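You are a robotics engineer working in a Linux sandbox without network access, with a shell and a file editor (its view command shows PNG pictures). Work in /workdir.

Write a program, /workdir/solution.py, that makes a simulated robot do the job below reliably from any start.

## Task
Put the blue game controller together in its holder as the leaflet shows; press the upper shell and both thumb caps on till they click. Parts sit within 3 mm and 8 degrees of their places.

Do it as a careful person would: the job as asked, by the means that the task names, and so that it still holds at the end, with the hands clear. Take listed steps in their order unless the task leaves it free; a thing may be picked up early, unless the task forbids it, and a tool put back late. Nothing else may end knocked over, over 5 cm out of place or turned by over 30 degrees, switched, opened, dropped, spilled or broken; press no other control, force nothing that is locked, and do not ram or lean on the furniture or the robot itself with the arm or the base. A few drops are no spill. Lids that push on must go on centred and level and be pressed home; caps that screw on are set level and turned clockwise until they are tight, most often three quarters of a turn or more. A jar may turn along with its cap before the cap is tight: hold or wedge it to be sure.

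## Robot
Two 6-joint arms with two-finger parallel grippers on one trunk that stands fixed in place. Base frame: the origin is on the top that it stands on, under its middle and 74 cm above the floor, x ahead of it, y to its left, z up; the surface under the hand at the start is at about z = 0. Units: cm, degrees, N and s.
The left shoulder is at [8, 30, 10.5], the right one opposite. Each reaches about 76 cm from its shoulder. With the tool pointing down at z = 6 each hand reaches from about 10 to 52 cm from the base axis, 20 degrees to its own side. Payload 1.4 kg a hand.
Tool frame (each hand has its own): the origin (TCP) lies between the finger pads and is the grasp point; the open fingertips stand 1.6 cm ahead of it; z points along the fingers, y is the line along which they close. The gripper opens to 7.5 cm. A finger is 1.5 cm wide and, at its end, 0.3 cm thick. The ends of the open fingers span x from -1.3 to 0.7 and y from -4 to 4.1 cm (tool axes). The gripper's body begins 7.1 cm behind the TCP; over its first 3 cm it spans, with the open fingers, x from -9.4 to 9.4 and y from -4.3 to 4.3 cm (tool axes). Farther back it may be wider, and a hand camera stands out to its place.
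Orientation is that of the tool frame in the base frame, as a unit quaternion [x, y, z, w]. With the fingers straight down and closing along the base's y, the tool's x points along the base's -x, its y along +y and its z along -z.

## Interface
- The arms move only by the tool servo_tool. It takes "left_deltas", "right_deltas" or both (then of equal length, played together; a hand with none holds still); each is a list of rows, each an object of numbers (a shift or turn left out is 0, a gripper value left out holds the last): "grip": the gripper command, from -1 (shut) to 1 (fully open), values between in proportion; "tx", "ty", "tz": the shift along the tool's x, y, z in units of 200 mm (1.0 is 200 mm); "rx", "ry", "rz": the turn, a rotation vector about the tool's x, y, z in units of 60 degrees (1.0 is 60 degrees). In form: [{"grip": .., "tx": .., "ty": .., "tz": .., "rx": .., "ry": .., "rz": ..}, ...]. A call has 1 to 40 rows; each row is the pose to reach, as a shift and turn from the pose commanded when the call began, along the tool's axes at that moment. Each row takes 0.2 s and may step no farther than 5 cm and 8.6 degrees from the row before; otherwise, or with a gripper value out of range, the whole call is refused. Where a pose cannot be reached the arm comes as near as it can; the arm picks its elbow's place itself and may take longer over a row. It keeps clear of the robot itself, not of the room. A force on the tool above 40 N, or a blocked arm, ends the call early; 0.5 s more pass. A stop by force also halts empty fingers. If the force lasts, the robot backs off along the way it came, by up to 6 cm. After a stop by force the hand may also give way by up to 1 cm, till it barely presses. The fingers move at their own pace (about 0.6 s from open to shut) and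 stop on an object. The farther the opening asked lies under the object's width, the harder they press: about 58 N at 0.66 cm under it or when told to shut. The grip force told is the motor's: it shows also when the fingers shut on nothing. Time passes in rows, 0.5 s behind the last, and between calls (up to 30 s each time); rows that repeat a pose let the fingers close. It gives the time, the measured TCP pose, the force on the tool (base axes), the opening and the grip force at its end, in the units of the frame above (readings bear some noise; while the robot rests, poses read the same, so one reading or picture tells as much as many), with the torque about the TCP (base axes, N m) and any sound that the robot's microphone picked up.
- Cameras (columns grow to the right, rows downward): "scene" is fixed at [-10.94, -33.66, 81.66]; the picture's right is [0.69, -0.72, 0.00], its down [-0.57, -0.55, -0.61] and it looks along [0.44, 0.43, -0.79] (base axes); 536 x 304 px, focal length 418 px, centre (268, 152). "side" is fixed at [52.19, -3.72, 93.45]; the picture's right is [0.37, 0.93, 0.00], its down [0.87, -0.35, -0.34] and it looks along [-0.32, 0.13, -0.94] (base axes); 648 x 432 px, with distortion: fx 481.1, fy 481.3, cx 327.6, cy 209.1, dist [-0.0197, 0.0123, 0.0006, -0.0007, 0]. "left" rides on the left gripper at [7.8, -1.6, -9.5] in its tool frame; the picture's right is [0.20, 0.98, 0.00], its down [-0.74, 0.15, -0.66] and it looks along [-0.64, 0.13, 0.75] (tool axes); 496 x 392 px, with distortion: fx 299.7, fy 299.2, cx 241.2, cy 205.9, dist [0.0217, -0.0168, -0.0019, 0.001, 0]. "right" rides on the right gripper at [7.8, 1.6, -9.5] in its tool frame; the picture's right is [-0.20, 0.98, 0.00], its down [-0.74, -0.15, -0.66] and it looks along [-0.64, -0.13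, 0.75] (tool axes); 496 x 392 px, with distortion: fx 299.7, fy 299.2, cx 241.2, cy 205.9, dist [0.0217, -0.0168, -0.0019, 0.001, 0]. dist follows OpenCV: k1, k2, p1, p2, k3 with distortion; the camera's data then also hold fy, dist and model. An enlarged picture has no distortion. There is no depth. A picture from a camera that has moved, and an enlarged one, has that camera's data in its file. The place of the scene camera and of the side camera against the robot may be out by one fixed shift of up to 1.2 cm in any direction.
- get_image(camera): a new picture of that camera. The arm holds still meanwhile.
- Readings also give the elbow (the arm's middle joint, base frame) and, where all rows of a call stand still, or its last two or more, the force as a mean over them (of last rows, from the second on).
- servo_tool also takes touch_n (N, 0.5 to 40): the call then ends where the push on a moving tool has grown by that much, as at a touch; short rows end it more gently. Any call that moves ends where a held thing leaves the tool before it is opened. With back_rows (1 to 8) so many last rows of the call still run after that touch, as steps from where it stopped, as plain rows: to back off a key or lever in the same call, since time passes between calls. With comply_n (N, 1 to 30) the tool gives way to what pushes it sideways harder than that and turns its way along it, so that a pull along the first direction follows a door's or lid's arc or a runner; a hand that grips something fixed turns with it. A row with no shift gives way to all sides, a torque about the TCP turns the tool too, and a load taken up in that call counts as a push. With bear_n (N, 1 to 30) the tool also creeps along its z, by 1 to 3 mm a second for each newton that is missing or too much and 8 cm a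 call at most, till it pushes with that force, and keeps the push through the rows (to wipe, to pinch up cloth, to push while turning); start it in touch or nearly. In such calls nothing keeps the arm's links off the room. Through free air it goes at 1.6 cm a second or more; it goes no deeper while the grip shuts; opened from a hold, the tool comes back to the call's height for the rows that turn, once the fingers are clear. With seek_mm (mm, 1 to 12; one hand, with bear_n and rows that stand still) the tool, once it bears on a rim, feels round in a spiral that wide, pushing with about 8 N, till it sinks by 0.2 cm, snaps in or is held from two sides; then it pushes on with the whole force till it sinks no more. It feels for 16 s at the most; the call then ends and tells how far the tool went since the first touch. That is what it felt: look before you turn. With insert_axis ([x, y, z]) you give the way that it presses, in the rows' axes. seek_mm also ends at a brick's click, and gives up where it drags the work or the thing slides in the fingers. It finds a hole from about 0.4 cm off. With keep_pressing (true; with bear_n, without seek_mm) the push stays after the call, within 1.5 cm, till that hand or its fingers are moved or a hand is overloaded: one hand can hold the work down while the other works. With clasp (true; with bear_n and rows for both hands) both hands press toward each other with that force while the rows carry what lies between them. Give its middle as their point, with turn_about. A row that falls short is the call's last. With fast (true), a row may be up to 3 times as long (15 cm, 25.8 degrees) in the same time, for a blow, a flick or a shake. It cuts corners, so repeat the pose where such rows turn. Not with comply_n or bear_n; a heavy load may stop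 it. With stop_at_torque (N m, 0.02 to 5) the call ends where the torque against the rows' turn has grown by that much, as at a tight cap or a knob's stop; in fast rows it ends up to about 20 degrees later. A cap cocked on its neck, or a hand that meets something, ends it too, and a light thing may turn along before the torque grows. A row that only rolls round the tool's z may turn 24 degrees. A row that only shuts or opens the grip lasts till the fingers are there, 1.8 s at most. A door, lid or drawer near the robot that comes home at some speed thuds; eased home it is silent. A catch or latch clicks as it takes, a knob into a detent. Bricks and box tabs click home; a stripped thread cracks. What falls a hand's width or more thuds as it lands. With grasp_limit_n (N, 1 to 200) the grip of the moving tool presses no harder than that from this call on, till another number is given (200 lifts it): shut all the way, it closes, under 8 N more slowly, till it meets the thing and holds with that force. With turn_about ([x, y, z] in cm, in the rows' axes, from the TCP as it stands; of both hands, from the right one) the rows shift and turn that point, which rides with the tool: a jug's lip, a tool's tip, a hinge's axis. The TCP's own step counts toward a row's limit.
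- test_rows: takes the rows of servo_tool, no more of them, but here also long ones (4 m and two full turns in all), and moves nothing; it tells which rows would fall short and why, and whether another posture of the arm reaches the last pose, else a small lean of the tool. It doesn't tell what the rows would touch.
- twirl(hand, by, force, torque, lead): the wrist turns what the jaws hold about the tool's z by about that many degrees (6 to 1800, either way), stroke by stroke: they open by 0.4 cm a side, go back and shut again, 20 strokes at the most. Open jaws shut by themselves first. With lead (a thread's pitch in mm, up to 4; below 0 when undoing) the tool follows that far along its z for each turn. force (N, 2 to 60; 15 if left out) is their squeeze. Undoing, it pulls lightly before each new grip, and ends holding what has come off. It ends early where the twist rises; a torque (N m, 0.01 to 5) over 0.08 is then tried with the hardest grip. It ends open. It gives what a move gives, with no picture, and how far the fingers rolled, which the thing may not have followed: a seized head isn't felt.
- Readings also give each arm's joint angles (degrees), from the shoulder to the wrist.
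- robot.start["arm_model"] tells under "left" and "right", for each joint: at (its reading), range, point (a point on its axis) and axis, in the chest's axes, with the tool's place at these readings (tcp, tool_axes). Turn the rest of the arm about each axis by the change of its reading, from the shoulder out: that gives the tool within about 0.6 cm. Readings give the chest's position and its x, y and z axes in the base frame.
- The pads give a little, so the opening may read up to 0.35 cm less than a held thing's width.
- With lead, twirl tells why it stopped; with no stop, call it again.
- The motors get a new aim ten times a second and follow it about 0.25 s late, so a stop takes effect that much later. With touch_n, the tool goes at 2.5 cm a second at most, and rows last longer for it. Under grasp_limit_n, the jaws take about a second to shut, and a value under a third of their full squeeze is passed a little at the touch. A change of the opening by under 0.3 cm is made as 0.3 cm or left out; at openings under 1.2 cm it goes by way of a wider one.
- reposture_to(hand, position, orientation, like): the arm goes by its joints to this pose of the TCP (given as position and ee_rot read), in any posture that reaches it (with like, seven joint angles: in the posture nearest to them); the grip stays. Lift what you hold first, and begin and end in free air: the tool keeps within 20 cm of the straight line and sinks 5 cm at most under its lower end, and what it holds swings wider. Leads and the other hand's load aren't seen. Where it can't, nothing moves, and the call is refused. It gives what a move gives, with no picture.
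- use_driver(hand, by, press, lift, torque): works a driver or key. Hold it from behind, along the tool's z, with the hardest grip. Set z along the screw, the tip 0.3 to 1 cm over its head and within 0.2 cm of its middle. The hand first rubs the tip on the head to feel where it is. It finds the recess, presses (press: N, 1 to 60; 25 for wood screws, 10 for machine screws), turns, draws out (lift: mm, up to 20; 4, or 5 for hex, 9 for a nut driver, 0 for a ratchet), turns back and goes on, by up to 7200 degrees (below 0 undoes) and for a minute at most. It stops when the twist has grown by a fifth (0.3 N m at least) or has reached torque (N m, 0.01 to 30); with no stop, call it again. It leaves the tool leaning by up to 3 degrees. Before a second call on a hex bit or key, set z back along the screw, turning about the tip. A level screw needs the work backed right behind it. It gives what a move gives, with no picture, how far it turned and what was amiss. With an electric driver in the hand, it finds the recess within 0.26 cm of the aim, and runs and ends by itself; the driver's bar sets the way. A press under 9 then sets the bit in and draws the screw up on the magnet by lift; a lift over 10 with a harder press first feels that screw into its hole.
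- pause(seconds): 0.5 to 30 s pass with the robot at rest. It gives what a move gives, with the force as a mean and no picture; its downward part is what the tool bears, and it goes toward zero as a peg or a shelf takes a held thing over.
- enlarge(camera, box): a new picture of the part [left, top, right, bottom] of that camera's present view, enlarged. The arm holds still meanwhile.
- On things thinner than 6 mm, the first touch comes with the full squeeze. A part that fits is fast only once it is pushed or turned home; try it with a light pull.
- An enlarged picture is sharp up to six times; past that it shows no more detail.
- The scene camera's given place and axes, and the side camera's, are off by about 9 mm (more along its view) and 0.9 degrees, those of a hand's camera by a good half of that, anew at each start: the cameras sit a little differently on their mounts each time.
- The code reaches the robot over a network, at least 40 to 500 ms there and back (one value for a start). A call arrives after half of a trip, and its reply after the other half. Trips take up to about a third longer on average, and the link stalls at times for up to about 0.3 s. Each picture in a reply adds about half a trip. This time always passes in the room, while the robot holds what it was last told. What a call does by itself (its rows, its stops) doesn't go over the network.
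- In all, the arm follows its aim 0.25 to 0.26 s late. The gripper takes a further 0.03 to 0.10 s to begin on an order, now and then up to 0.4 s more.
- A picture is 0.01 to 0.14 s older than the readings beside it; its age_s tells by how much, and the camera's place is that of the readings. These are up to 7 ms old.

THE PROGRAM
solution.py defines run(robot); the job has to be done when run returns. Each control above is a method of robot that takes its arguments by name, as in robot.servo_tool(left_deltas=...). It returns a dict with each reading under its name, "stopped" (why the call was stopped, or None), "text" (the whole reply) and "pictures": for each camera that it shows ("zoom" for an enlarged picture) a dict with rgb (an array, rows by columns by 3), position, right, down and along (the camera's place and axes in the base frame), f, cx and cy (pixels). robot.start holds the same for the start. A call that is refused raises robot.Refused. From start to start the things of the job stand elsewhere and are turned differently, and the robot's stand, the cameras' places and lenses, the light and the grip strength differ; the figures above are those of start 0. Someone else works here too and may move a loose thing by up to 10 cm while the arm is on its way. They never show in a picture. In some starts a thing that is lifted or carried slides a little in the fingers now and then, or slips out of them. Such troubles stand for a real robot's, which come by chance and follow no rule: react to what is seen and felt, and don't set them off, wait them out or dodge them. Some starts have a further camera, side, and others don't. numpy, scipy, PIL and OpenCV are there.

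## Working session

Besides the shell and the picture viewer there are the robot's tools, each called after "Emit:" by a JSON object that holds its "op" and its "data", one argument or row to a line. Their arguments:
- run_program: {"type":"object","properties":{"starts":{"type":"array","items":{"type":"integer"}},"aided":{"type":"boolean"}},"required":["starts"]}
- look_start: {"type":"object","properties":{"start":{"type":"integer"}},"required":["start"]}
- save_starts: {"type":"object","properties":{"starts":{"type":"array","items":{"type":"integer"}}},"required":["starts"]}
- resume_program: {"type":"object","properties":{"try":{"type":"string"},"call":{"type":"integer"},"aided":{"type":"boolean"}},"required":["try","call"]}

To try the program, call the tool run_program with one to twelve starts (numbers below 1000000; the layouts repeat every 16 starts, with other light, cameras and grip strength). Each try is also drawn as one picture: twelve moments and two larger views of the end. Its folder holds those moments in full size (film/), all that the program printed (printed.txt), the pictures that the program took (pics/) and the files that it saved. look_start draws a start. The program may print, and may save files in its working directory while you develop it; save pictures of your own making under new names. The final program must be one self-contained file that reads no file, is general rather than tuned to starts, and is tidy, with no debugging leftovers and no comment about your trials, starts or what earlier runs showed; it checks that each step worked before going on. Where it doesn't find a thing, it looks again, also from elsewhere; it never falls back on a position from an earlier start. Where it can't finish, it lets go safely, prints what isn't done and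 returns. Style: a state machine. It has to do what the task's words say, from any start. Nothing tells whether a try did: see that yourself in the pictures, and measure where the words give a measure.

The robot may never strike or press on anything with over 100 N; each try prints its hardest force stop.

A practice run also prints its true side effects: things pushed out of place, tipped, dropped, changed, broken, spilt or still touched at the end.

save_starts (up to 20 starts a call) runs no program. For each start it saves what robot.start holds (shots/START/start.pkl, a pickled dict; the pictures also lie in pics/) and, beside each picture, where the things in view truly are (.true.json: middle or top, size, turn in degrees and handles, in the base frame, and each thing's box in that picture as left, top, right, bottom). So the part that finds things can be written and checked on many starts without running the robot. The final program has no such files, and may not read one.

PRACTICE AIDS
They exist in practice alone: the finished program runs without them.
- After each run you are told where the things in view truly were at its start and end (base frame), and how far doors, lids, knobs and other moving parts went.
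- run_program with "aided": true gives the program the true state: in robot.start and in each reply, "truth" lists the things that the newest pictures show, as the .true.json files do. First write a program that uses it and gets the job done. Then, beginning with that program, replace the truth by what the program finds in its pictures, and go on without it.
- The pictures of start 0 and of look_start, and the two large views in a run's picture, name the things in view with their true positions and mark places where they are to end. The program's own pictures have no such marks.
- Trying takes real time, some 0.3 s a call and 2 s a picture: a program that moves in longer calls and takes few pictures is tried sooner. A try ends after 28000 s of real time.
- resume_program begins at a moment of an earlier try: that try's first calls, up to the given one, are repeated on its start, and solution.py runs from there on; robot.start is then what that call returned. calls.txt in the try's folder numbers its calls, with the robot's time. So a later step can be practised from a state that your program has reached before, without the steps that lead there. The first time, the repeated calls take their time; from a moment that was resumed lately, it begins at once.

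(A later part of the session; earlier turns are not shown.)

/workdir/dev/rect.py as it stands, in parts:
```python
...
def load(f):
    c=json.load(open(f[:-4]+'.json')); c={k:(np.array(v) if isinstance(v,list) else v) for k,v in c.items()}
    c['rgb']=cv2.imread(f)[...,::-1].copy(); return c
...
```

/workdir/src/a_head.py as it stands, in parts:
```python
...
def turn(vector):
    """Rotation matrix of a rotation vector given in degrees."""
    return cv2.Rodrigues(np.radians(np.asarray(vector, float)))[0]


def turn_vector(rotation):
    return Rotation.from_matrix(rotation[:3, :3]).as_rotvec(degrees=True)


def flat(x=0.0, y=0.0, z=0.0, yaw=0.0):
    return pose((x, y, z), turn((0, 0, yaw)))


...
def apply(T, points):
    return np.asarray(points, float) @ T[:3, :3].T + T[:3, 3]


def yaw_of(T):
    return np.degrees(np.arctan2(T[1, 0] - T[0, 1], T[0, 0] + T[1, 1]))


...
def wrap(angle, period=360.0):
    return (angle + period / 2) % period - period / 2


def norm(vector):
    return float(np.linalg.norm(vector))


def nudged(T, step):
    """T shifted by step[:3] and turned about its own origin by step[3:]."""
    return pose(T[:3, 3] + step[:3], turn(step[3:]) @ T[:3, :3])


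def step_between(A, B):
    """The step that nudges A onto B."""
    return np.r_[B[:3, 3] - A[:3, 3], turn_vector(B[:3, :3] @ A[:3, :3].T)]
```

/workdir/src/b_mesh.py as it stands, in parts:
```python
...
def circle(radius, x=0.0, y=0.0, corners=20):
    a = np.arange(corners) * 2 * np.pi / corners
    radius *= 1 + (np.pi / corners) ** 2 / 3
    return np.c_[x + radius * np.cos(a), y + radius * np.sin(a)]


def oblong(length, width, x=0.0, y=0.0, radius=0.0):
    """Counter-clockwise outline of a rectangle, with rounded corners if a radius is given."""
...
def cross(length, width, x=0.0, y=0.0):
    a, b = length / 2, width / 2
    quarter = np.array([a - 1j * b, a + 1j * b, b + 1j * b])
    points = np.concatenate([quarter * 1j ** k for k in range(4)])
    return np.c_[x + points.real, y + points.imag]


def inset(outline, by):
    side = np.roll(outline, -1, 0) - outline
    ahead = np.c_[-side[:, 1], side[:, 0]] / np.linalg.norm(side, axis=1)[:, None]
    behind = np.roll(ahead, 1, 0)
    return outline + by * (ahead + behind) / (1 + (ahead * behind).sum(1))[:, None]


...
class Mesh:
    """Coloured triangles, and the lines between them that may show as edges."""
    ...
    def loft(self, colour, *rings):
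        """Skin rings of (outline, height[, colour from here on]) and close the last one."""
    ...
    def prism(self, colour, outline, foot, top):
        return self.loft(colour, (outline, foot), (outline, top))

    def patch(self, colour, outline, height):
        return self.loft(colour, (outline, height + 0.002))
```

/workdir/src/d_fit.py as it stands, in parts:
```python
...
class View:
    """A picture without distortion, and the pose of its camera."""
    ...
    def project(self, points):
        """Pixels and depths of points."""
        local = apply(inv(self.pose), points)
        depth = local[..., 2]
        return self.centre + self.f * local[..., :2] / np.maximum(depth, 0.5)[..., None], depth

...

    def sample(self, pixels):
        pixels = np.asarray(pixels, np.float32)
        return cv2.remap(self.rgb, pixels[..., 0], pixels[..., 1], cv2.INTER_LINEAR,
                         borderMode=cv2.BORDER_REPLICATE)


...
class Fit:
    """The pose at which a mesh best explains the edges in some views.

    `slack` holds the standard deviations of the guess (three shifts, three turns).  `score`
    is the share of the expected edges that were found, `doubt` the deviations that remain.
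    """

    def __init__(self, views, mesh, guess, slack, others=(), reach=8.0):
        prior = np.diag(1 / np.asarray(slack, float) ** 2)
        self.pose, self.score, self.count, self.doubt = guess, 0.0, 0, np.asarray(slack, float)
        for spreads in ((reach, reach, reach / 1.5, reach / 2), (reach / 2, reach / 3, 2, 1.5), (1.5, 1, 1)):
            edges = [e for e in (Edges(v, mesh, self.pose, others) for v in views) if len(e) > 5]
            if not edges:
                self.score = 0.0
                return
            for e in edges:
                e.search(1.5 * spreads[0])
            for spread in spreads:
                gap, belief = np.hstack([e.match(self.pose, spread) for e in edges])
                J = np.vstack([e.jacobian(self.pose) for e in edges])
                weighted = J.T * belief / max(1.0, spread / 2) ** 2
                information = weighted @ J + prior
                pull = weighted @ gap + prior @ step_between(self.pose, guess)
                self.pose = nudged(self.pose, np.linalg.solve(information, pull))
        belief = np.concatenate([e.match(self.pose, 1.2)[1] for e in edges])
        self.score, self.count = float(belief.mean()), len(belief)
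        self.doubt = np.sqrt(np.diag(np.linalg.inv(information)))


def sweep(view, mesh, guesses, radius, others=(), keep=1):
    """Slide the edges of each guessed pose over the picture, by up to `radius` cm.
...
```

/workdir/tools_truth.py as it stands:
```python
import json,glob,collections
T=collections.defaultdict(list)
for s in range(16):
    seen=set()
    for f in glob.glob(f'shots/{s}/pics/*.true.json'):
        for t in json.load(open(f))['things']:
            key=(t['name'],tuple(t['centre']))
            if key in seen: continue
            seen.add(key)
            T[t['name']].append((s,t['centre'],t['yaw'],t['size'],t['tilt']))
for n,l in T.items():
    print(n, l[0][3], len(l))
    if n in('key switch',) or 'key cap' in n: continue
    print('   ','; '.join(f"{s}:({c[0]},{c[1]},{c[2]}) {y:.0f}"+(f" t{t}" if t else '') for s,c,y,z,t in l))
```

```bash
cd /workdir; python3 - <<'EOF'
import json
for t in json.load(open('shots/0/pics/000_side.true.json'))['things']: print(t)
d=json.load(open('shots/0/pics/000_side.true.json')); print([k for k in d])
EOF
python3 tools_truth.py | cut -c1-260 | head -40; cat mont.py
```

```text
{'name': 'red rumble motor', 'centre': [34.8, 17.3, 1.2], 'size': [2.0, 2.0, 2.3], 'yaw': -2.0, 'tilt': 0, 'foot_top_z': [0.0, 2.3], 'box': [400, 246, 411, 258]}
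{'name': 'yellow rumble motor', 'centre': [11.7, 13.7, 1.2], 'size': [2.0, 2.0, 2.3], 'yaw': -55.0, 'tilt': 0, 'foot_top_z': [0.0, 2.3], 'box': [338, 154, 348, 165]}
{'name': 'battery pack', 'centre': [35.9, 5.2, 0.6], 'size': [4.8, 3.0, 1.1], 'yaw': -165.0, 'tilt': 0, 'foot_top_z': [0.0, 1.1], 'box': [338, 266, 364, 295]}
{'name': 'controller board', 'centre': [26.3, 35.8, 1.1], 'size': [12.4, 4.4, 2.1], 'yaw': -5.0, 'tilt': 0, 'foot_top_z': [0.0, 2.1], 'box': [448, 155, 489, 213]}
{'name': 'cross key', 'centre': [44.2, -16.1, 0.9], 'size': [2.5, 2.5, 1.7], 'yaw': -142.0, 'tilt': 0, 'foot_top_z': [0.0, 1.7], 'box': [254, 360, 268, 374]}
{'name': 'orange key row', 'centre': [17.3, 4.2, 0.9], 'size': [5.0, 0.9, 1.7], 'yaw': 3.0, 'tilt': 0, 'foot_top_z': [0.0, 1.7], 'box': [304, 188, 318, 212]}
{'name': 'upper controller shell', 'centre': [23.8, -11.8, 1.0], 'size': [15.9, 9.1, 1.9], 'yaw': -80.0, 'tilt': 0, 'foot_top_z': [0.0, 1.9], 'box': [202, 220, 288, 294]}
{'name': 'thumb cap', 'centre': [39.9, 20.4, 0.9], 'size': [2.0, 2.0, 1.7], 'yaw': -136.0, 'tilt': 0, 'foot_top_z': [0.0, 1.7], 'box': [427, 265, 437, 274]}
{'name': 'thumb cap', 'centre': [30.4, 24.6, 0.9], 'size': [2.0, 2.0, 1.7], 'yaw': -95.0, 'tilt': 0, 'foot_top_z': [0.0, 1.7], 'box': [424, 213, 435, 224]}
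{'name': 'small board rest', 'centre': [36.5, 31.0, 0.7], 'size': [8.6, 2.6, 1.4], 'yaw': -90.0, 'tilt': 0, 'foot_top_z': [0.0, 1.4], 'box': [449, 221, 489, 250]}
{'name': 'keypad board', 'centre': [37.0, -35.0, 2.4], 'size': [19.2, 4.0, 2.0], 'yaw': -90.0, 'tilt': 0, 'foot_top_z': [1.4, 3.4], 'box': [95, 339, 202, 388]}
{'name': 'key switch', 'centre': [22.8, -30.5, 0.8], 'size': [1.6, 1.6, 1.5], 'yaw': -90.0, 'tilt': 0, 'foot_top_z': [0.0, 1.5], 'box': [149, 283, 159, 293]}
{'name': 'key switch', 'centre': [23.2, -25.5, 0.8], 'size': [1.6, 1.6, 1.5], 'yaw': -90.0, 'tilt': 0, 'foot_top_z': [0.0, 1.5], 'box': [174, 275, 185, 285]}
{'name': 'key switch', 'centre': [23.2, -35.5, 0.8], 'size': [1.6, 1.6, 1.5], 'yaw': -90.0, 'tilt': 0, 'foot_top_z': [0.0, 1.5], 'box': [125, 295, 134, 302]}
{'name': 'leaflet', 'centre': [53.6, 12.0, 13.3], 'size': [42.0, 19.3, 26.5], 'yaw': -90.0, 'tilt': 0, 'foot_top_z': [0.0, 26.5], 'box': [297, 272, 615, 434]}
{'name': 'lower controller shell', 'centre': [26.8, 12.0, 1.7], 'size': [15.9, 9.1, 2.1], 'yaw': -90.0, 'tilt': 0, 'foot_top_z': [0.6, 2.7], 'box': [322, 193, 405, 257]}
['time_s', 'things']
red rumble motor [2.0, 2.0, 2.3] 16
    0:(34.8,17.3,1.2) -2; 1:(28.3,14.8,1.2) -44; 2:(23.5,9.4,1.2) -37; 3:(44.0,24.4,1.2) -179; 4:(39.0,39.5,1.2) 83; 5:(12.6,-0.5,1.2) 64; 6:(42.4,-2.8,1.2) 23; 7:(16.6,0.3,1.2) 105; 8:(31.7,0.2,1.2) 5; 9:(38.8,36.4,1.2) 155; 10:(18.4,-0.4,1.2) 168; 11:(13.5,5
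yellow rumble motor [2.0, 2.0, 2.3] 16
    0:(11.7,13.7,1.2) -55; 1:(32.1,48.1,1.2) 52; 2:(25.0,32.5,1.2) -89; 3:(19.0,31.0,1.2) -131; 4:(21.1,39.5,1.2) -130; 5:(25.0,39.2,1.2) -55; 6:(18.1,19.4,1.2) 71; 7:(45.6,20.8,1.2) 177; 8:(26.0,32.3,1.2) -80; 9:(49.4,15.3,1.2) -8; 10:(41.9,26.0,1.2) 65; 11:(
battery pack [4.8, 3.0, 1.1] 16
    0:(35.9,5.2,0.6) -165; 1:(23.5,31.6,0.6) -59; 2:(19.9,22.9,0.6) -139; 3:(22.8,37.6,0.6) 142; 4:(34.8,30.7,0.6) -79; 5:(23.4,5.5,0.6) 101; 6:(36.7,25.6,0.6) 65; 7:(30.4,39.7,0.6) -94; 8:(34.9,25.9,0.6) 16; 9:(46.4,25.4,0.6) 115; 10:(16.9,14.2,0.6) -94; 11:(
controller board [12.4, 4.4, 2.1] 16
    0:(26.3,35.8,1.1) -5; 1:(23.1,46.5,1.1) 66; 2:(39.6,34.1,2.3) -41 t17; 3:(38.4,38.6,1.1) -171; 4:(36.0,30.3,2.2) 178; 5:(44.3,36.4,2.0) 112 t9; 6:(21.2,9.1,1.1) 73; 7:(18.3,30.5,1.1) -88; 8:(15.0,24.5,1.1) 93; 9:(20.9,25.8,1.1) -4; 10:(54.5,40.7,1.1) 159; 
cross key [2.5, 2.5, 1.7] 16
    0:(44.2,-16.1,0.9) -142; 1:(39.4,4.2,0.9) -119; 2:(9.8,9.2,0.9) -68; 3:(32.4,9.0,0.9) -158; 4:(34.5,-3.1,0.9) -56; 5:(24.7,17.8,0.9) 168; 6:(13.9,7.4,0.9) 14; 7:(13.1,24.4,0.9) -93; 8:(16.0,6.4,0.9) -84; 9:(38.9,29.6,0.9) -44; 10:(25.1,-4.7,0.9) 128; 11:(2
orange key row [5.0, 0.9, 1.7] 16
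    0:(17.3,4.2,0.9) 3; 1:(27.8,-6.2,0.9) 145; 2:(19.5,-15.7,0.9) 168; 3:(28.2,29.0,0.9) 64; 4:(27.1,-5.9,0.9) -124; 5:(59.8,-13.0,0.9) -153; 6:(29.2,-12.9,0.9) 34; 7:(28.1,10.0,0.9) -105; 8:(13.9,-9.3,0.9) 161; 9:(11.5,5.1,0.9) 11; 10:(44.7,4.5,0.9) -128; 11:
upper controller shell [15.9, 9.1, 1.9] 16
    0:(23.8,-11.8,1.0) -80; 1:(19.5,6.9,1.0) -86; 2:(31.6,-10.4,1.0) -72; 3:(36.0,-5.1,1.0) 149; 4:(19.7,13.4,1.0) -172; 5:(32.6,-8.7,1.0) -107; 6:(40.5,-13.9,1.0) -94; 7:(35.4,-6.4,1.0) -86; 8:(33.2,-17.4,1.0) -5; 9:(34.2,-4.0,1.0) 31; 10:(35.8,-9.6,1.0) -99;
thumb cap [2.0, 2.0, 1.7] 32
    0:(39.9,20.4,0.9) -136; 0:(30.4,24.6,0.9) -95; 1:(45.1,13.2,0.9) -7; 1:(48.4,20.9,0.9) -16; 2:(18.0,-8.5,0.9) -147; 2:(20.3,15.4,0.9) -114; 3:(22.6,13.1,0.9) 42; 3:(22.4,21.5,0.9) -176; 4:(48.1,7.7,0.9) -91; 4:(48.7,20.3,0.9) 156; 5:(47.0,5.5,0.9) 83; 5:(1
small board rest [8.6, 2.6, 1.4] 16
    0:(36.5,31.0,0.7) -90; 1:(46.5,41.0,0.7) -90; 2:(39.8,28.8,0.7) -109; 3:(45.5,34.5,0.7) -101; 4:(46.5,31.0,0.7) -90; 5:(44.7,28.6,0.7) -102; 6:(46.5,31.0,0.7) -90; 7:(46.5,31.0,0.7) -90; 8:(41.5,31.0,0.7) -90; 9:(46.5,36.0,0.7) -90; 10:(49.5,33.1,0.7) -89;
keypad board [19.2, 4.0, 2.0] 16
    0:(37.0,-35.0,2.4) -90; 1:(47.0,-25.0,2.4) -90; 2:(42.0,-35.0,2.4) -90; 3:(47.0,-25.0,2.4) -90; 4:(47.0,-35.0,2.4) -90; 5:(47.0,-35.0,2.4) -90; 6:(47.0,-35.0,2.4) -90; 7:(47.0,-35.0,2.4) -90; 8:(42.0,-35.0,2.4) -90; 9:(47.0,-30.0,2.4) -90; 10:(47.0,-35.0,2
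key switch [1.6, 1.6, 1.5] 55
leaflet [42.0, 19.3, 26.5] 2
    0:(53.6,12.0,13.3) -90; 11:(63.6,-20.0,13.3) -90
lower controller shell [15.9, 9.1, 2.1] 7
    0:(26.8,12.0,1.7) -90; 1:(36.8,22.0,1.7) -90; 3:(36.8,22.0,1.7) -90; 9:(36.8,17.0,1.7) -90; 11:(36.8,42.0,1.7) -90; 13:(36.8,22.0,1.7) -90; 14:(36.8,17.0,1.7) -90
keypad case [20.8, 5.7, 2.0] 4
    1:(36.2,-40.0,1.0) -90; 3:(36.2,-40.0,1.0) -90; 11:(36.2,-20.0,1.0) -90; 13:(36.2,-40.0,1.0) -90
long board rest [13.0, 2.4, 1.4] 10
    2:(42.0,-35.0,0.7) -90; 3:(47.0,-25.0,0.7) -90; 4:(47.0,-35.0,0.7) -90; 5:(47.0,-35.0,0.7) -90; 6:(47.0,-35.0,0.7) -90; 7:(47.0,-35.0,0.7) -90; 10:(47.0,-35.0,0.7) -90; 13:(47.0,-25.0,0.7) -90; 14:(47.0,-30.0,0.7) -90; 15:(47.0,-35.0,0.7) -90
keypad battery [5.6, 1.8, 1.1] 1
    11:(46.5,-43.5,0.5) -90
keypad cover [20.8, 5.2, 1.1] 1
    11:(27.0,-20.0,0.6) -90
import sys,cv2,numpy as np
def mont(files,out,cols=2,scale=1.0):
    ims=[cv2.imread(f) if isinstance(f,str) else f for f in files]
    ims=[cv2.resize(i,None,fx=scale,fy=scale,interpolation=cv2.INTER_CUBIC if scale>1 else cv2.INTER_AREA) for i in ims]
    h=max(i.shape[0] for i in ims); w=max(i.shape[1] for i in ims)
    rows=(len(ims)+cols-1)//cols
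    M=np.zeros((rows*h,cols*w,3),np.uint8)
    for k,i in enumerate(ims):
        i=i.copy()
        if isinstance(files[k],str): cv2.putText(i,files[k].split('/')[-1][:-4],(3,14),0,0.45,(0,0,255),1)
        M[k//cols*h:k//cols*h+i.shape[0],k%cols*w:k%cols*w+i.shape[1]]=i
    cv2.imwrite(out,M)
if __name__=='__main__':
    mont(sys.argv[4:],sys.argv[1],int(sys.argv[2]),float(sys.argv[3]))
```

```bash
cd /workdir; ls src; cat >> src/b_mesh.py <<'EOF'
EOF
python3 - <<'EOF'
p='/workdir/src/b_mesh.py'
s=open(p).read()
if 'def joined' not in s:
    s=s.rstrip('\n')+'''


def joined(placed):
    """One mesh out of several (mesh, pose) pairs."""
    whole = Mesh()
    for mesh, T in placed:
        whole.faces = np.vstack([whole.faces, mesh.faces + len(whole.points)])
        whole.lines = np.vstack([whole.lines, mesh.lines + len(whole.points)])
        whole.colours = np.vstack([whole.colours, mesh.colours])
        whole.points = np.vstack([whole.points, apply(T, mesh.points)])
    return whole


'''
    open(p,'w').write(s)
EOF
cat > src/c_models.py <<'EOF'
# ---------------------------------------------------------------- the things of the job
# The holder's frame lies on the table under the lower shell: x runs along the controller
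# to the robot's right, y away from the robot.  A part's frame lies in its underside.

TABLE, BLACK, GREY, WHITE = (85, 125, 100), (42, 42, 44), (165, 165, 165), (205, 205, 200)
BLUE, DEEP_BLUE, ORANGE = (55, 100, 170), (42, 78, 135), (225, 120, 40)

HALF_OUTLINE = np.array([(3.77, -0.97), (4.07, -2.81), (4.33, -3.53), (4.85, -4.10), (5.56, -4.42), (6.33, -4.44),
                         (7.05, -4.16), (7.59, -3.65), (7.91, -2.97), (7.94, -2.23), (7.46, 0.83), (7.50, 2.36),
                         (7.32, 3.27), (6.85, 3.97), (6.14, 4.45), (5.30, 4.62)])
OUTLINE = np.vstack([HALF_OUTLINE, HALF_OUTLINE[::-1] * (-1, 1)])
FLOOR, RIM, POST_TOP = 0.9, 1.81, 2.1


def plate_mesh():
    mesh = Mesh().prism((200, 200, 195), oblong(18.92, 12.33, radius=0.77), 0, 0.6)
    pins = [(0, 5.07), (0, -1.42)]
    for side in (1, -1):
        pins += [(side * 4.49, 5.07), (side * 8.05, -0.06), (side * 6.24, -4.89)]
        for y in (5.4, -5.38):
            mesh.patch((150, 150, 150), circle(0.4, side * 8.7, y, 12), 0.6)
    for x, y in pins:
        mesh.loft((200, 200, 195), (circle(0.4, x, y, 10), 0.6), (circle(0.32, x, y, 10), 1.42))
    return mesh


def lower_shell_mesh():
    inner = inset(OUTLINE, 0.23)
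    mesh = Mesh().loft(BLUE, (inset(OUTLINE, 0.045), 0.6), (OUTLINE, RIM), (inner, RIM), (inner, FLOOR, DEEP_BLUE))
    for side in (1, -1):
        ring, well = circle(1.24, side * 5.92, -2.36), circle(1.033, side * 5.92, -2.36)
        mesh.loft(BLUE, (ring, FLOOR), (ring, 1.515), (well, 1.515), (well, FLOOR + 0.01, DEEP_BLUE))
        mesh.prism(BLUE, oblong(4.37, 0.22, 0, 1.8 + side * 1.67), FLOOR, 1.25)
        mesh.prism(BLUE, oblong(0.22, 2.3, side * 2.6, 1.8), FLOOR, 1.25)
        for y in (0.33, 3.43):
            mesh.prism(BLUE, circle(0.35, side * 3.5, y, 12), FLOOR, POST_TOP)
        mesh.prism(BLUE, circle(0.187, side * 3.5, 3.43, 10), POST_TOP, 2.7)
    return mesh


def motor_mesh(band, weight):
    body = circle(0.99, corners=28)
    mesh = Mesh().loft((60, 70, 70), (body, 0), (body, 0.23, band), (body, 1.47, (115, 150, 135)),
                       (body, 1.73, (170, 170, 175)))
    return mesh.prism((150, 110, 25), circle(weight, corners=28), 1.885, 2.3)


def battery_mesh():
    mesh = Mesh().prism(WHITE, oblong(4.8, 3.02, radius=0.185), 0, 1.0)
    for y in (1.0, -1.0):
        mesh.patch(ORANGE, oblong(4.2, 0.5, 0, y), 1.0)
    return mesh.patch(ORANGE, circle(0.33, corners=12), 1.0)


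def board_mesh():
    mesh = Mesh().prism((30, 85, 45), oblong(12.4, 4.4, radius=0.57), 0, 0.16)
    for outer, inner in ((oblong(2.395, 2.395, 0, -0.8, 0.29), oblong(1.477, 1.477, 0, -0.8, 0.01)),
                         (oblong(5.49, 1.39, 0, 1.448, 0.2), oblong(5.075, 0.98, 0, 1.448, 0.01))):
        mesh.loft(GREY, (outer, 0.16), (outer, 0.58), (inner, 0.58), (inner, 0.255, (125, 125, 125)))
    for x in (5.0, -5.0):
        box, stick = oblong(1.58, 1.58, x), circle(0.21, x, 0, 10)
        mesh.loft((80, 100, 85), (box, 0.16), (box, 1.067, GREY))
        mesh.prism(BLACK, circle(0.44, x, 0, 12), 1.067, 1.29)
        mesh.loft(WHITE, (stick, 1.29), (stick, 1.95), (circle(0.12, x, 0, 10), 2.09))
    return mesh


def key_row_mesh():
    strip = oblong(5.0, 0.86)
    mesh = Mesh().loft(BLACK, (strip, 0), (strip, 0.6, (60, 58, 60)))
    for k in (-1.5, -0.5, 0.5, 1.5):
        key = oblong(0.9, 0.82, k * 1.15)
        mesh.loft((180, 95, 30), (key, 0.6), (key, 1.55, (205, 108, 35)), (inset(key, 0.11), 1.74, (235, 128, 45)))
    return mesh


def cross_key_mesh():
    arms = cross(2.2, 0.8)
    mesh = Mesh().prism((190, 185, 165), oblong(1.38, 1.38), 0, 0.3)
    mesh.prism((195, 190, 170), circle(1.25, corners=24), 0.3, 0.51)
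    return mesh.loft((190, 185, 165), (arms, 0.51), (arms, 1.51, (205, 200, 180)),
                     (inset(arms, 0.126), 1.7, (230, 225, 200)))


def upper_shell_mesh():
    top, dark = 1.83, (25, 35, 35)
    mesh = Mesh().prism((65, 110, 185), OUTLINE, 0, top)
    for hole in (circle(0.77, 5.0, 1.86), circle(0.77, -5.0, 1.86), cross(2.37, 0.97, 0, 1.07),
                 oblong(4.52, 0.93, 0, 3.295)):
        mesh.patch(dark, hole, top)
    return mesh


def cap_mesh():
    stem, head, crown = (circle(radius, corners=24) for radius in (0.58, 1.0, 0.88))
    return Mesh().loft(BLACK, (stem, 0), (stem, 1.02), (head, 1.02), (head, 1.575, (48, 48, 50)),
                       (crown, 1.7, (58, 58, 60)))


def finger_mesh(opening):
    """Both fingers in the tool frame: wedges whose straight edge faces the hand camera."""
    mesh = Mesh()
    for side in (1, -1):
        rings = []
        for z, back, thickness in ((-7.5, -6.4, 2.38), (-4.78, -6.4, 2.38), (-2.67, -4.36, 1.47),
                                   (-0.86, -2.86, 0.71), (1.6, -0.44, 0.26)):
            front, inner = 0.7 - 0.014 * (1.6 - z), 0.054 * (1.6 - z) - 0.05
            middle = side * (opening + thickness + inner) / 2
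            rings.append((oblong(front - back, thickness - inner, (front + back) / 2, middle), z))
        mesh.loft(BLACK, *rings)
    return mesh


PLATE, LOWER_SHELL = plate_mesh(), lower_shell_mesh()


EOF
python3 - <<'EOF'
import json
d=json.load(open('/workdir/shots/0/pics/000_side.json')); print(d)
import pickle
S=pickle.load(open('/workdir/shots/0/start.pkl','rb')); print([k for k in S]); print({k:v for k,v in S['pictures']['left'].items() if k!='rgb'})
for st in range(16):
    S=pickle.load(open(f'/workdir/shots/{st}/start.pkl','rb')); p=S['pictures']
    print(st,[ (k,[round(x) for x in p[k]['position']],round(p[k]['f']),p[k]['rgb'].shape[:2]) for k in p if k in('scene','side')], p['left']['rgb'].shape[:2], round(p['left']['f']), S['chest position'])
EOF
```

```text
a_head.py
b_mesh.py
d_fit.py
{'position': [52.19, -3.72, 93.45], 'right': [0.3741, 0.9274, 0.0], 'down': [0.871, -0.3513, -0.3433], 'along': [-0.3184, 0.1284, -0.9392], 'f': 481.1, 'cx': 327.6, 'cy': 209.1, 'fy': 481.3, 'dist': [-0.0197, 0.0123, 0.0006, -0.0007, 0], 'model': 'radial', 'age_s': 0.027}
['stopped', 'text', 'clock', 'left_position', 'left_ee_rot', 'left_ft_force', 'left_ft_torque', 'left_width', 'left_grip_force', 'left_joint angles', 'left_elbow', 'right_position', 'right_ee_rot', 'right_ft_force', 'right_ft_torque', 'right_width', 'right_grip_force', 'right_joint angles', 'right_elbow', 'chest position', 'chest axes', 'pictures', 'arm_model']
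{'position': array([31.98, 28.12, 21.28]), 'right': array([-0.2007,  0.9796,  0.004 ]), 'down': array([0.7609, 0.1533, 0.6305]), 'along': array([ 0.617 ,  0.1296, -0.7762]), 'f': 299.7, 'cx': 241.2, 'cy': 205.9, 'fy': 299.2, 'dist': array([ 0.0217, -0.0168, -0.0019,  0.001 ,  0.    ]), 'model': 'radial', 'age_s': 0.023}
0 [('scene', [-11, -34, 82], 418, (304, 536)), ('side', [52, -4, 93], 481, (432, 648))] (392, 496) 300 [0.01, -0.0, 10.49]
1 [('scene', [-9, -38, 82], 418, (304, 536)), ('side', [-7, 20, 99], 532, (432, 648))] (392, 496) 300 [-0.01, 0.0, 10.49]
2 [('scene', [-29, -39, 75], 418, (304, 536)), ('side', [-16, -19, 131], 578, (432, 648))] (392, 496) 300 [-0.0, -0.01, 10.51]
3 [('scene', [39, -41, 88], 372, (304, 536)), ('side', [-24, -56, 49], 548, (432, 648))] (392, 496) 300 [0.01, 0.01, 10.51]
4 [('scene', [-1, -44, 81], 418, (304, 536)), ('side', [46, -62, 113], 578, (432, 648))] (392, 496) 300 [0.01, 0.02, 10.5]
5 [('scene', [3, -40, 90], 418, (304, 536)), ('side', [45, 30, 101], 468, (432, 648))] (392, 496) 300 [-0.01, -0.0, 10.49]
6 [('scene', [-23, -44, 76], 418, (304, 536)), ('side', [-56, -78, 135], 578, (432, 648))] (392, 496) 300 [0.01, 0.01, 10.5]
7 [('scene', [-22, -54, 58], 418, (304, 536)), ('side', [11, -6, 101], 538, (432, 648))] (392, 496) 300 [-0.0, 0.01, 10.51]
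8 [('scene', [-3, -48, 80], 418, (304, 536)), ('side', [47, -72, 107], 578, (432, 648))] (392, 496) 300 [0.0, 0.02, 10.49]
9 [('scene', [6, -44, 78], 418, (304, 536)), ('side', [61, -1, 92], 535, (432, 648))] (392, 496) 300 [-0.01, 0.0, 10.5]
10 [('scene', [-5, -47, 83], 418, (304, 536)), ('side', [33, 15, 108], 410, (432, 648))] (392, 496) 300 [0.01, -0.01, 10.5]
11 [('scene', [-23, -46, 123], 418, (304, 536)), ('side', [32, -37, 95], 578, (432, 648))] (392, 496) 300 [-0.01, 0.0, 10.5]
12 [('scene', [-7, -37, 82], 418, (304, 536)), ('side', [62, -59, 110], 578, (432, 648))] (392, 496) 300 [0.0, 0.01, 10.5]
13 [('scene', [-5, -56, 67], 418, (304, 536)), ('side', [39, 31, 136], 578, (432, 648))] (392, 496) 300 [0.01, 0.0, 10.5]
14 [('scene', [-26, -56, 63], 418, (304, 536)), ('side', [16, -11, 105], 553, (432, 648))] (392, 496) 300 [-0.0, 0.01, 10.5]
15 [('scene', [29, 28, 108], 342, (304, 536)), ('side', [-51, -90, 44], 578, (432, 648))] (392, 496) 300 [0.01, 0.01, 10.5]
```

```bash
cd /workdir; python3 - <<'EOF'
p='/workdir/src/d_fit.py'
s=open(p).read()
s=s.replace('''    `slack` holds the standard deviations of the guess (three shifts, three turns).  `score`
    is the share of the expected edges that were found, `doubt` the deviations that remain.
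    """

    def __init__(self, views, mesh, guess, slack, others=(), reach=8.0):
        prior = np.diag(1 / np.asarray(slack, float) ** 2)
        self.pose, self.score, self.count, self.doubt = guess, 0.0, 0, np.asarray(slack, float)
''','''    `slack` holds the standard deviations of the guess along and about its own axes.  `score`
    is the share of the expected edges that were found, `doubt` the deviations that remain.
    """

    def __init__(self, views, mesh, guess, slack, others=(), reach=8.0, start=None):
        axes = np.kron(np.eye(2), guess[:3, :3])
        prior = axes @ np.diag(1 / np.asarray(slack, float) ** 2) @ axes.T
        self.pose = guess if start is None else start
        self.score, self.count, self.doubt = 0.0, 0, np.asarray(slack, float)
''')
open(p,'w').write(s)
EOF
cat > src/e_arm.py <<'EOF'
# ---------------------------------------------------------------- arms and hands

DOWN = pose(rotation=np.diag([-1.0, 1.0, -1.0]))
FINGER_TIP, FULL_OPENING = 1.6, 7.5


def raised(T, by):
    return pose((0, 0, by)) @ T


class Arm:
    """Kinematics of one arm, and balls that enclose it."""

    def __init__(self, start, side):
        model = start["arm_model"][side]
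        chest = pose(start["chest position"], np.array(start["chest axes"]).T)
        self.moving = [k for k, (low, high) in enumerate(model["range"]) if high > low]
        self.at, self.range, points, axes = (np.array(model[key], float)[self.moving]
                                             for key in ("at", "range", "point", "axis"))
        self.points = apply(chest, points)
        self.axes = axes @ chest[:3, :3].T / np.linalg.norm(axes, axis=1)[:, None]
        self.tool = chest @ pose(model["tcp"], Rotation.from_matrix(np.array(model["tool_axes"]).T).as_matrix())
        self.base = self.points[0, :2]
        camera = View(start["pictures"][side]).pose
        self.camera = inv(reading_of(start, side)) @ camera

    def chain(self, joints):
        """The tool's pose, and a point on each joint's axis with that axis."""
        R, shift, points, axes = np.eye(3), np.zeros(3), [], []
        for angle, point, axis in zip(joints - self.at, self.points, self.axes):
            points.append(R @ point + shift)
            axes.append(R @ axis)
            R = R @ turn(axis * angle)
            shift = points[-1] - R @ point
        return pose(shift, R) @ self.tool, np.array(points), np.array(axes)

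    def bearing(self, T):
        """Direction in which the wrist stands out from the base when the tool is at T."""
        wrist = apply(T, apply(inv(self.tool), self.points[-1]))[:2] - self.base
        return np.degrees(np.arctan2(wrist[1], wrist[0]))

    def solve(self, T, margin=3.0):
        """Joint angles that put the tool at T, or None."""
        joints = self.at.copy()
        swing = wrap(self.bearing(T) - self.bearing(self.tool))
        joints[0] += swing * self.axes[0, 2]
        joints[-1] = wrap(joints[-1] + (yaw_of(T @ inv(self.tool)) - swing) * self.axes[-1, 2])
        weights = np.array([1, 1, 1, 0.35, 0.35, 0.35])
        for _ in range(14):
            joints = np.clip(joints, self.range[:, 0] + margin, self.range[:, 1] - margin)
            tool, points, axes = self.chain(joints)
            miss = weights * np.r_[T[:3, 3] - tool[:3, 3],
                                   np.degrees(cv2.Rodrigues(T[:3, :3] @ tool[:3, :3].T)[0].ravel())]
            if norm(miss) < 0.05:
                return joints
            J = weights[:, None] * np.vstack([np.radians(np.cross(axes, tool[:3, 3] - points)).T, axes.T])
            step = np.linalg.solve(J.T @ J + 2e-4 * np.eye(6), J.T @ miss)
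            joints = joints + step * min(1.0, 30 / np.abs(step).max())
        return None

    def balls(self, joints, opening, tool=None):
        """Rows of x, y, z and radius that cover the arm and its hand."""
        model, points, axes = self.chain(joints)
        share = np.linspace(0, 1, 6)[:, None]
        links = np.vstack([points[1] + share[2:] * (points[2] - points[1]), points[2] + share * (points[3] - points[2]),
                           points[4] + 2.5 * axes[4]])
        half = opening / 2
        hand = [(-4.4, 0, -12, 3.2), (-4.4, 0, -17, 3.2), (3.5, 0, -12, 2.5),
                (*(self.camera[:3, 3] - 1.3 * self.camera[:3, 2]), 3.2)]
        for side in (1, -1):
            hand += [(x, side * max(half, 2.0), -7.3, 2.5) for x in (-7.2, -4.3, -1.4)]
            for z in (1.6, 1.0, 0.3, -0.5, -1.5, -2.7, -4.0):
                back, outside = -0.44 - 0.98 * (1.6 - z), half + 0.2 + 0.25 * (1.6 - z)
                hand += [(x, side * outside, z, 0.1) for x in (0.6, back / 2, back)]
        hand = np.array(hand)
        hand[:, :3] = apply(model if tool is None else tool, hand[:, :3])
        return np.vstack([np.c_[links, np.r_[np.full(len(links) - 1, 4.8), 3.8]], hand])


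def reading_of(reply, side):
    return pose(reply[side + "_position"], Rotation.from_quat(reply[side + "_ee_rot"]).as_matrix())


class Hand:
    """One hand with its camera.

    The readings are some millimetres and degrees off.  `error` holds what the pictures of level
    things have told about that so far: the height and the two leans, in axes that swing with
    the arm.  `pose` is the reading with this error put right.
    """

    def __init__(self, robot, side):
        self.robot, self.side = robot, side
        self.arm = Arm(robot.start, side)
        self.mount, self.calibrated = self.arm.camera, False
        self.lens = View(robot.start["pictures"][side])
        self.error, self.doubt = np.zeros(3), np.array([0.5, 3.0, 3.0])
        self.joints = np.array(robot.start[side + "_joint angles"], float)[self.arm.moving]
        self.note(robot.start)

    def note(self, reply):
        joints = np.array(reply[self.side + "_joint angles"], float)[self.arm.moving]
        grown = np.hypot(self.doubt, norm(joints - self.joints) * np.array([0.006, 0.02, 0.02]))
        self.doubt = np.maximum(self.doubt, np.minimum(grown, (0.4, 1.2, 1.2)))
        self.reply, self.joints = reply, joints
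        self.read = reading_of(reply, self.side)
        self.opening = float(reply[self.side + "_width"])
        self.force = np.array(reply[self.side + "_ft_force"], float)

    def correction(self, T):
        return np.r_[0, 0, self.error[0], turn((0, 0, self.arm.bearing(T))) @ (*self.error[1:], 0)]

    @property
    def pose(self):
        return nudged(self.read, self.correction(self.read))

    def level_by(self, fit, height=0.0):
        """Learn from a fitted thing that stands level at a known height; gives its pose."""
        before = self.pose
        level = flat(*fit.pose[:2, 3], height, yaw_of(fit.pose))
        step = step_between(before, level @ inv(fit.pose) @ before)
        self.error += np.r_[step[2], (turn((0, 0, -self.arm.bearing(before))) @ step[3:])[:2]]
        self.doubt = np.minimum(self.doubt, np.maximum(3 * fit.doubt[2:5], (0.08, 0.3, 0.3)))
        return self.pose @ inv(before) @ fit.pose

    # ------------------------------------------------ moving

    def play(self, poses, opening=None, **options):
        """Run through poses, one a row.  They count from the present pose, so that what the
        soft joints have lagged behind is made up for."""
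        for first in range(0, len(poses), 40):
            rows = []
            for T in poses[first:first + 40]:
                move = inv(self.read) @ nudged(T, -self.correction(T))
                values = np.r_[move[:3, 3] / 20, turn_vector(move) / 60]
                rows.append(dict(zip(("tx", "ty", "tz", "rx", "ry", "rz"), values.tolist())))
                if opening is not None:
                    rows[-1]["grip"] = float(np.clip(2 * opening / FULL_OPENING - 1, -1, 1))
            self.note(self.robot.servo_tool(**{self.side + "_deltas": rows}, **options))
            if self.reply["stopped"]:
                break
        return self.reply["stopped"]

    def line(self, goal, pace=3.0, start=None):
        start = self.pose if start is None else start
        step = step_between(start, goal)
        count = int(max(norm(step[:3]) / pace, norm(step[3:]) / 6.5)) + 1
        return [nudged(start, step * k / count) for k in range(1, count + 1)]

    def go(self, goal, opening=None, pace=3.0, **options):
        return self.play(self.line(goal, pace), opening, **options)

    def set_fingers(self, opening, **options):
        self.play([self.pose], opening, **options)

    # ------------------------------------------------ looking

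    def look(self, at=None, size=None):
        """A view from the hand: all of it, or enlarged to `size` cm around a point."""
        self.lens.pose = self.pose @ self.mount
        if at is None:
            return View(self.robot.get_image(camera=self.side)["pictures"][self.side], self.lens.pose)
        box = self.lens.box(at, size)
        return View(self.robot.enlarge(camera=self.side, box=box)["pictures"]["zoom"], self.lens.pose)

    def fingers(self):
        return finger_mesh(self.opening), self.pose

    def calibrate(self):
        """Find out from the fingers in the picture how the camera sits on its mount."""
        mesh, tool = self.fingers()
        views = [self.look(), self.look(apply(tool, (-1, 0, -1)), self.opening + 3)]
        guesses = [pose(views[0].pose[:3, 2] * depth) @ tool for depth in np.arange(-1.2, 1.3, 0.3)]
        fits = [Fit(views[:1], mesh, T, (0.5, 0.5, 0.5, 0.4, 0.4, 0.4), reach=6)
                for _, T in sweep(views[0], mesh, guesses, 1.3, keep=3)]
        rough = max(fits, key=lambda fit: fit.score).pose
        fit = Fit(views, mesh, pose(rough[:3, 3], tool[:3, :3]), (0.5, 0.5, 0.5, 0.1, 0.1, 0.1), reach=5, start=rough)
        if fit.score > 0.4:
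            self.mount, self.calibrated = inv(fit.pose) @ views[0].pose, True
        return self.calibrated


EOF
python3 - <<'EOF'
p='/workdir/src/d_fit.py'
s=open(p).read()
s=s.replace('''    def sample(self, pixels):''','''    def box(self, point, size):
        """The part of the picture that shows `size` cm around a point, enlarged six times at most."""
        pixel, depth = self.project(point)
        whole = np.array([self.width, self.height], float)
        half = whole / 2 * np.clip(self.f * size / max(depth, 1.0) / whole.min(), 1 / 6, 1)
        middle = np.clip(pixel, half, whole - half)
        return np.clip(np.r_[middle - half, middle + half], 0, np.tile(whole, 2)).tolist()

    def sample(self, pixels):''')
s=s.rstrip('\n')+'\n\n\n'
open(p,'w').write(s)
EOF
cat > src/f_room.py <<'EOF'
# ---------------------------------------------------------------- what is in the way

class Solid:
    """A convex obstacle: the points p with normals @ p <= offsets in the frame T."""

    def __init__(self, T, normals, offsets):
        self.normals = np.array(normals, float) @ T[:3, :3].T
        self.offsets = np.array(offsets, float) + self.normals @ T[:3, 3]

    def gap(self, balls):
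        return float(((balls[:, :3] @ self.normals.T - self.offsets).max(1) - balls[:, 3]).min())


def block(T, low, high, top):
    return Solid(T, [(1, 0, 0), (0, 1, 0), (-1, 0, 0), (0, -1, 0), (0, 0, 1)], [*high, -low[0], -low[1], top])


def bounds(mesh, T):
    return block(T, mesh.points[:, :2].min(0), mesh.points[:, :2].max(0), mesh.points[:, 2].max())


def furniture(holder):
    """The fixed things of the station, which is laid out round the holder: the two leaflet
    stands, the side wall and, on the robot's own stand, the camera pole."""
    slope = np.array([0, -np.sin(np.radians(69)), np.cos(np.radians(69))])
    stands = [Solid(holder, [(1, 0, 0), (-1, 0, 0), slope, (0, 0, 1)], [x + 21, 21 - x, slope[1] * 17.15, 26.5])
              for x in (0, 62)]
    return stands + [Solid(holder, [(1, 0, 0)], [-34.5]), block(np.eye(4), (-4.5, -4.5), (4.5, 4.5), 100)]


class Room:
    """Judges poses and finds routes for one hand."""

    def __init__(self, hand, other_hand, fixed, loose):
        self.hand, self.arm, self.fixed, self.loose = hand, hand.arm, fixed, loose
        self.other = other_hand.arm.balls(other_hand.joints, FULL_OPENING)

    def gaps(self, joints, tool, opening):
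        """The least gaps in cm to the fixed and to the loose things."""
        balls = self.arm.balls(joints, opening, tool)
        large = balls[balls[:, 3] > 1]
        apart = np.linalg.norm(large[:, None, :3] - self.other[:, :3], axis=2) - large[:, 3:] - self.other[:, 3]
        fixed = min([apart.min() - 1, (large[:, 2] - large[:, 3]).min()] + [s.gap(balls) for s in self.fixed])
        return fixed, min([9.0] + [s.gap(balls) for s in self.loose])

    def cost(self, tool, opening, rise):
        """How awkward it is to come down on a tool pose from `rise` above it; inf if it can't be done."""
        total = 0.0
        for T in (tool, raised(tool, rise)):
            joints = self.arm.solve(T)
            if joints is None:
                return np.inf
            fixed, loose = self.gaps(joints, T, opening)
            if fixed < 0.5 or loose < 0.1:
                return np.inf
            spare = np.minimum(joints - self.arm.range[:, 0], self.arm.range[:, 1] - joints).min()
            total += (max(3.5 - fixed, 0) ** 2 + 6 * max(1.0 - loose, 0) ** 2 + (max(12 - spare, 0) / 5) ** 2
                      + (joints[-1] / 120) ** 2 + (max(20 - joints[2], 0) / 5) ** 2)
        return total

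    def leg(self, first, second):
        """Poses and joint angles on the way between two (pose, joints) stops, at an even climb."""
        (A, a), (B, b) = first, second
        count = 1
        while True:
            shares = np.arange(count + 1) / count
            joints = [a + share * (b - a) for share in shares]
            poses = [self.arm.chain(q)[0] for q in joints]
            ends = step_between(poses[0], A), step_between(poses[-1], B)
            poses = [nudged(T, ends[0] + share * (ends[1] - ends[0])) for T, share in zip(poses, shares)]
            for T, share in zip(poses, shares):
                T[2, 3] = A[2, 3] + share * (B[2, 3] - A[2, 3])
            steps = [step_between(S, T) for S, T in zip(poses, poses[1:])]
            excess = max(max(norm(s[:3]) / 3.5, norm(s[3:]) / 7.5) for s in steps)
            if excess <= 1:
                return list(zip(poses, joints))[1:]
            count = int(count * excess) + 1

    def route(self, goal, opening):
        """Poses that lead to the goal clear of the fixed things, or None."""
        ends = [(self.hand.pose, self.hand.joints), (goal, self.arm.solve(goal, margin=0.0))]
        if ends[1][1] is None:
            return None
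        needed = min([1.5] + [self.gaps(joints, T, opening)[0] - 0.3 for T, joints in ends])
        height = max(T[2, 3] for T, _ in ends)
        bearings = [self.arm.bearing(T) for T, _ in ends]
        rolls = [joints[-1] for _, joints in ends]
        detours = [()]
        for radius in (34, 28, 40):
            first, last = ((radius, bearing, roll) for bearing, roll in zip(bearings, rolls))
            detours += [(first,), (last,), (first, last)]
            for bearing in (np.mean(bearings), -20, -40):
                detours += [((radius, bearing, 0),), (first, (radius, bearing, rolls[0]), (radius, bearing, rolls[1]), last)]
        for detour in detours:
            stops = [ends[0], *(self.waypoint(*via, height) for via in detour), ends[1]]
            if any(joints is None for _, joints in stops):
                continue
            way = [step for pair in zip(stops, stops[1:]) for step in self.leg(*pair)]
            if all(self.gaps(joints, T, opening)[0] >= needed for T, joints in way):
                return [T for T, _ in way]
        return None

    def waypoint(self, radius, bearing, roll, height):
        """A stop with the tool straight down under a wrist at this radius and bearing."""
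        wrist = apply(inv(self.arm.tool), self.arm.points[-1])
        T = (flat(*self.arm.base, height, bearing) @ flat(radius, yaw=roll * self.arm.axes[-1, 2])
             @ DOWN @ pose((-wrist[0], -wrist[1], 0)))
        return T, self.arm.solve(T, margin=0.0)


EOF
```

```text
(no output)
```

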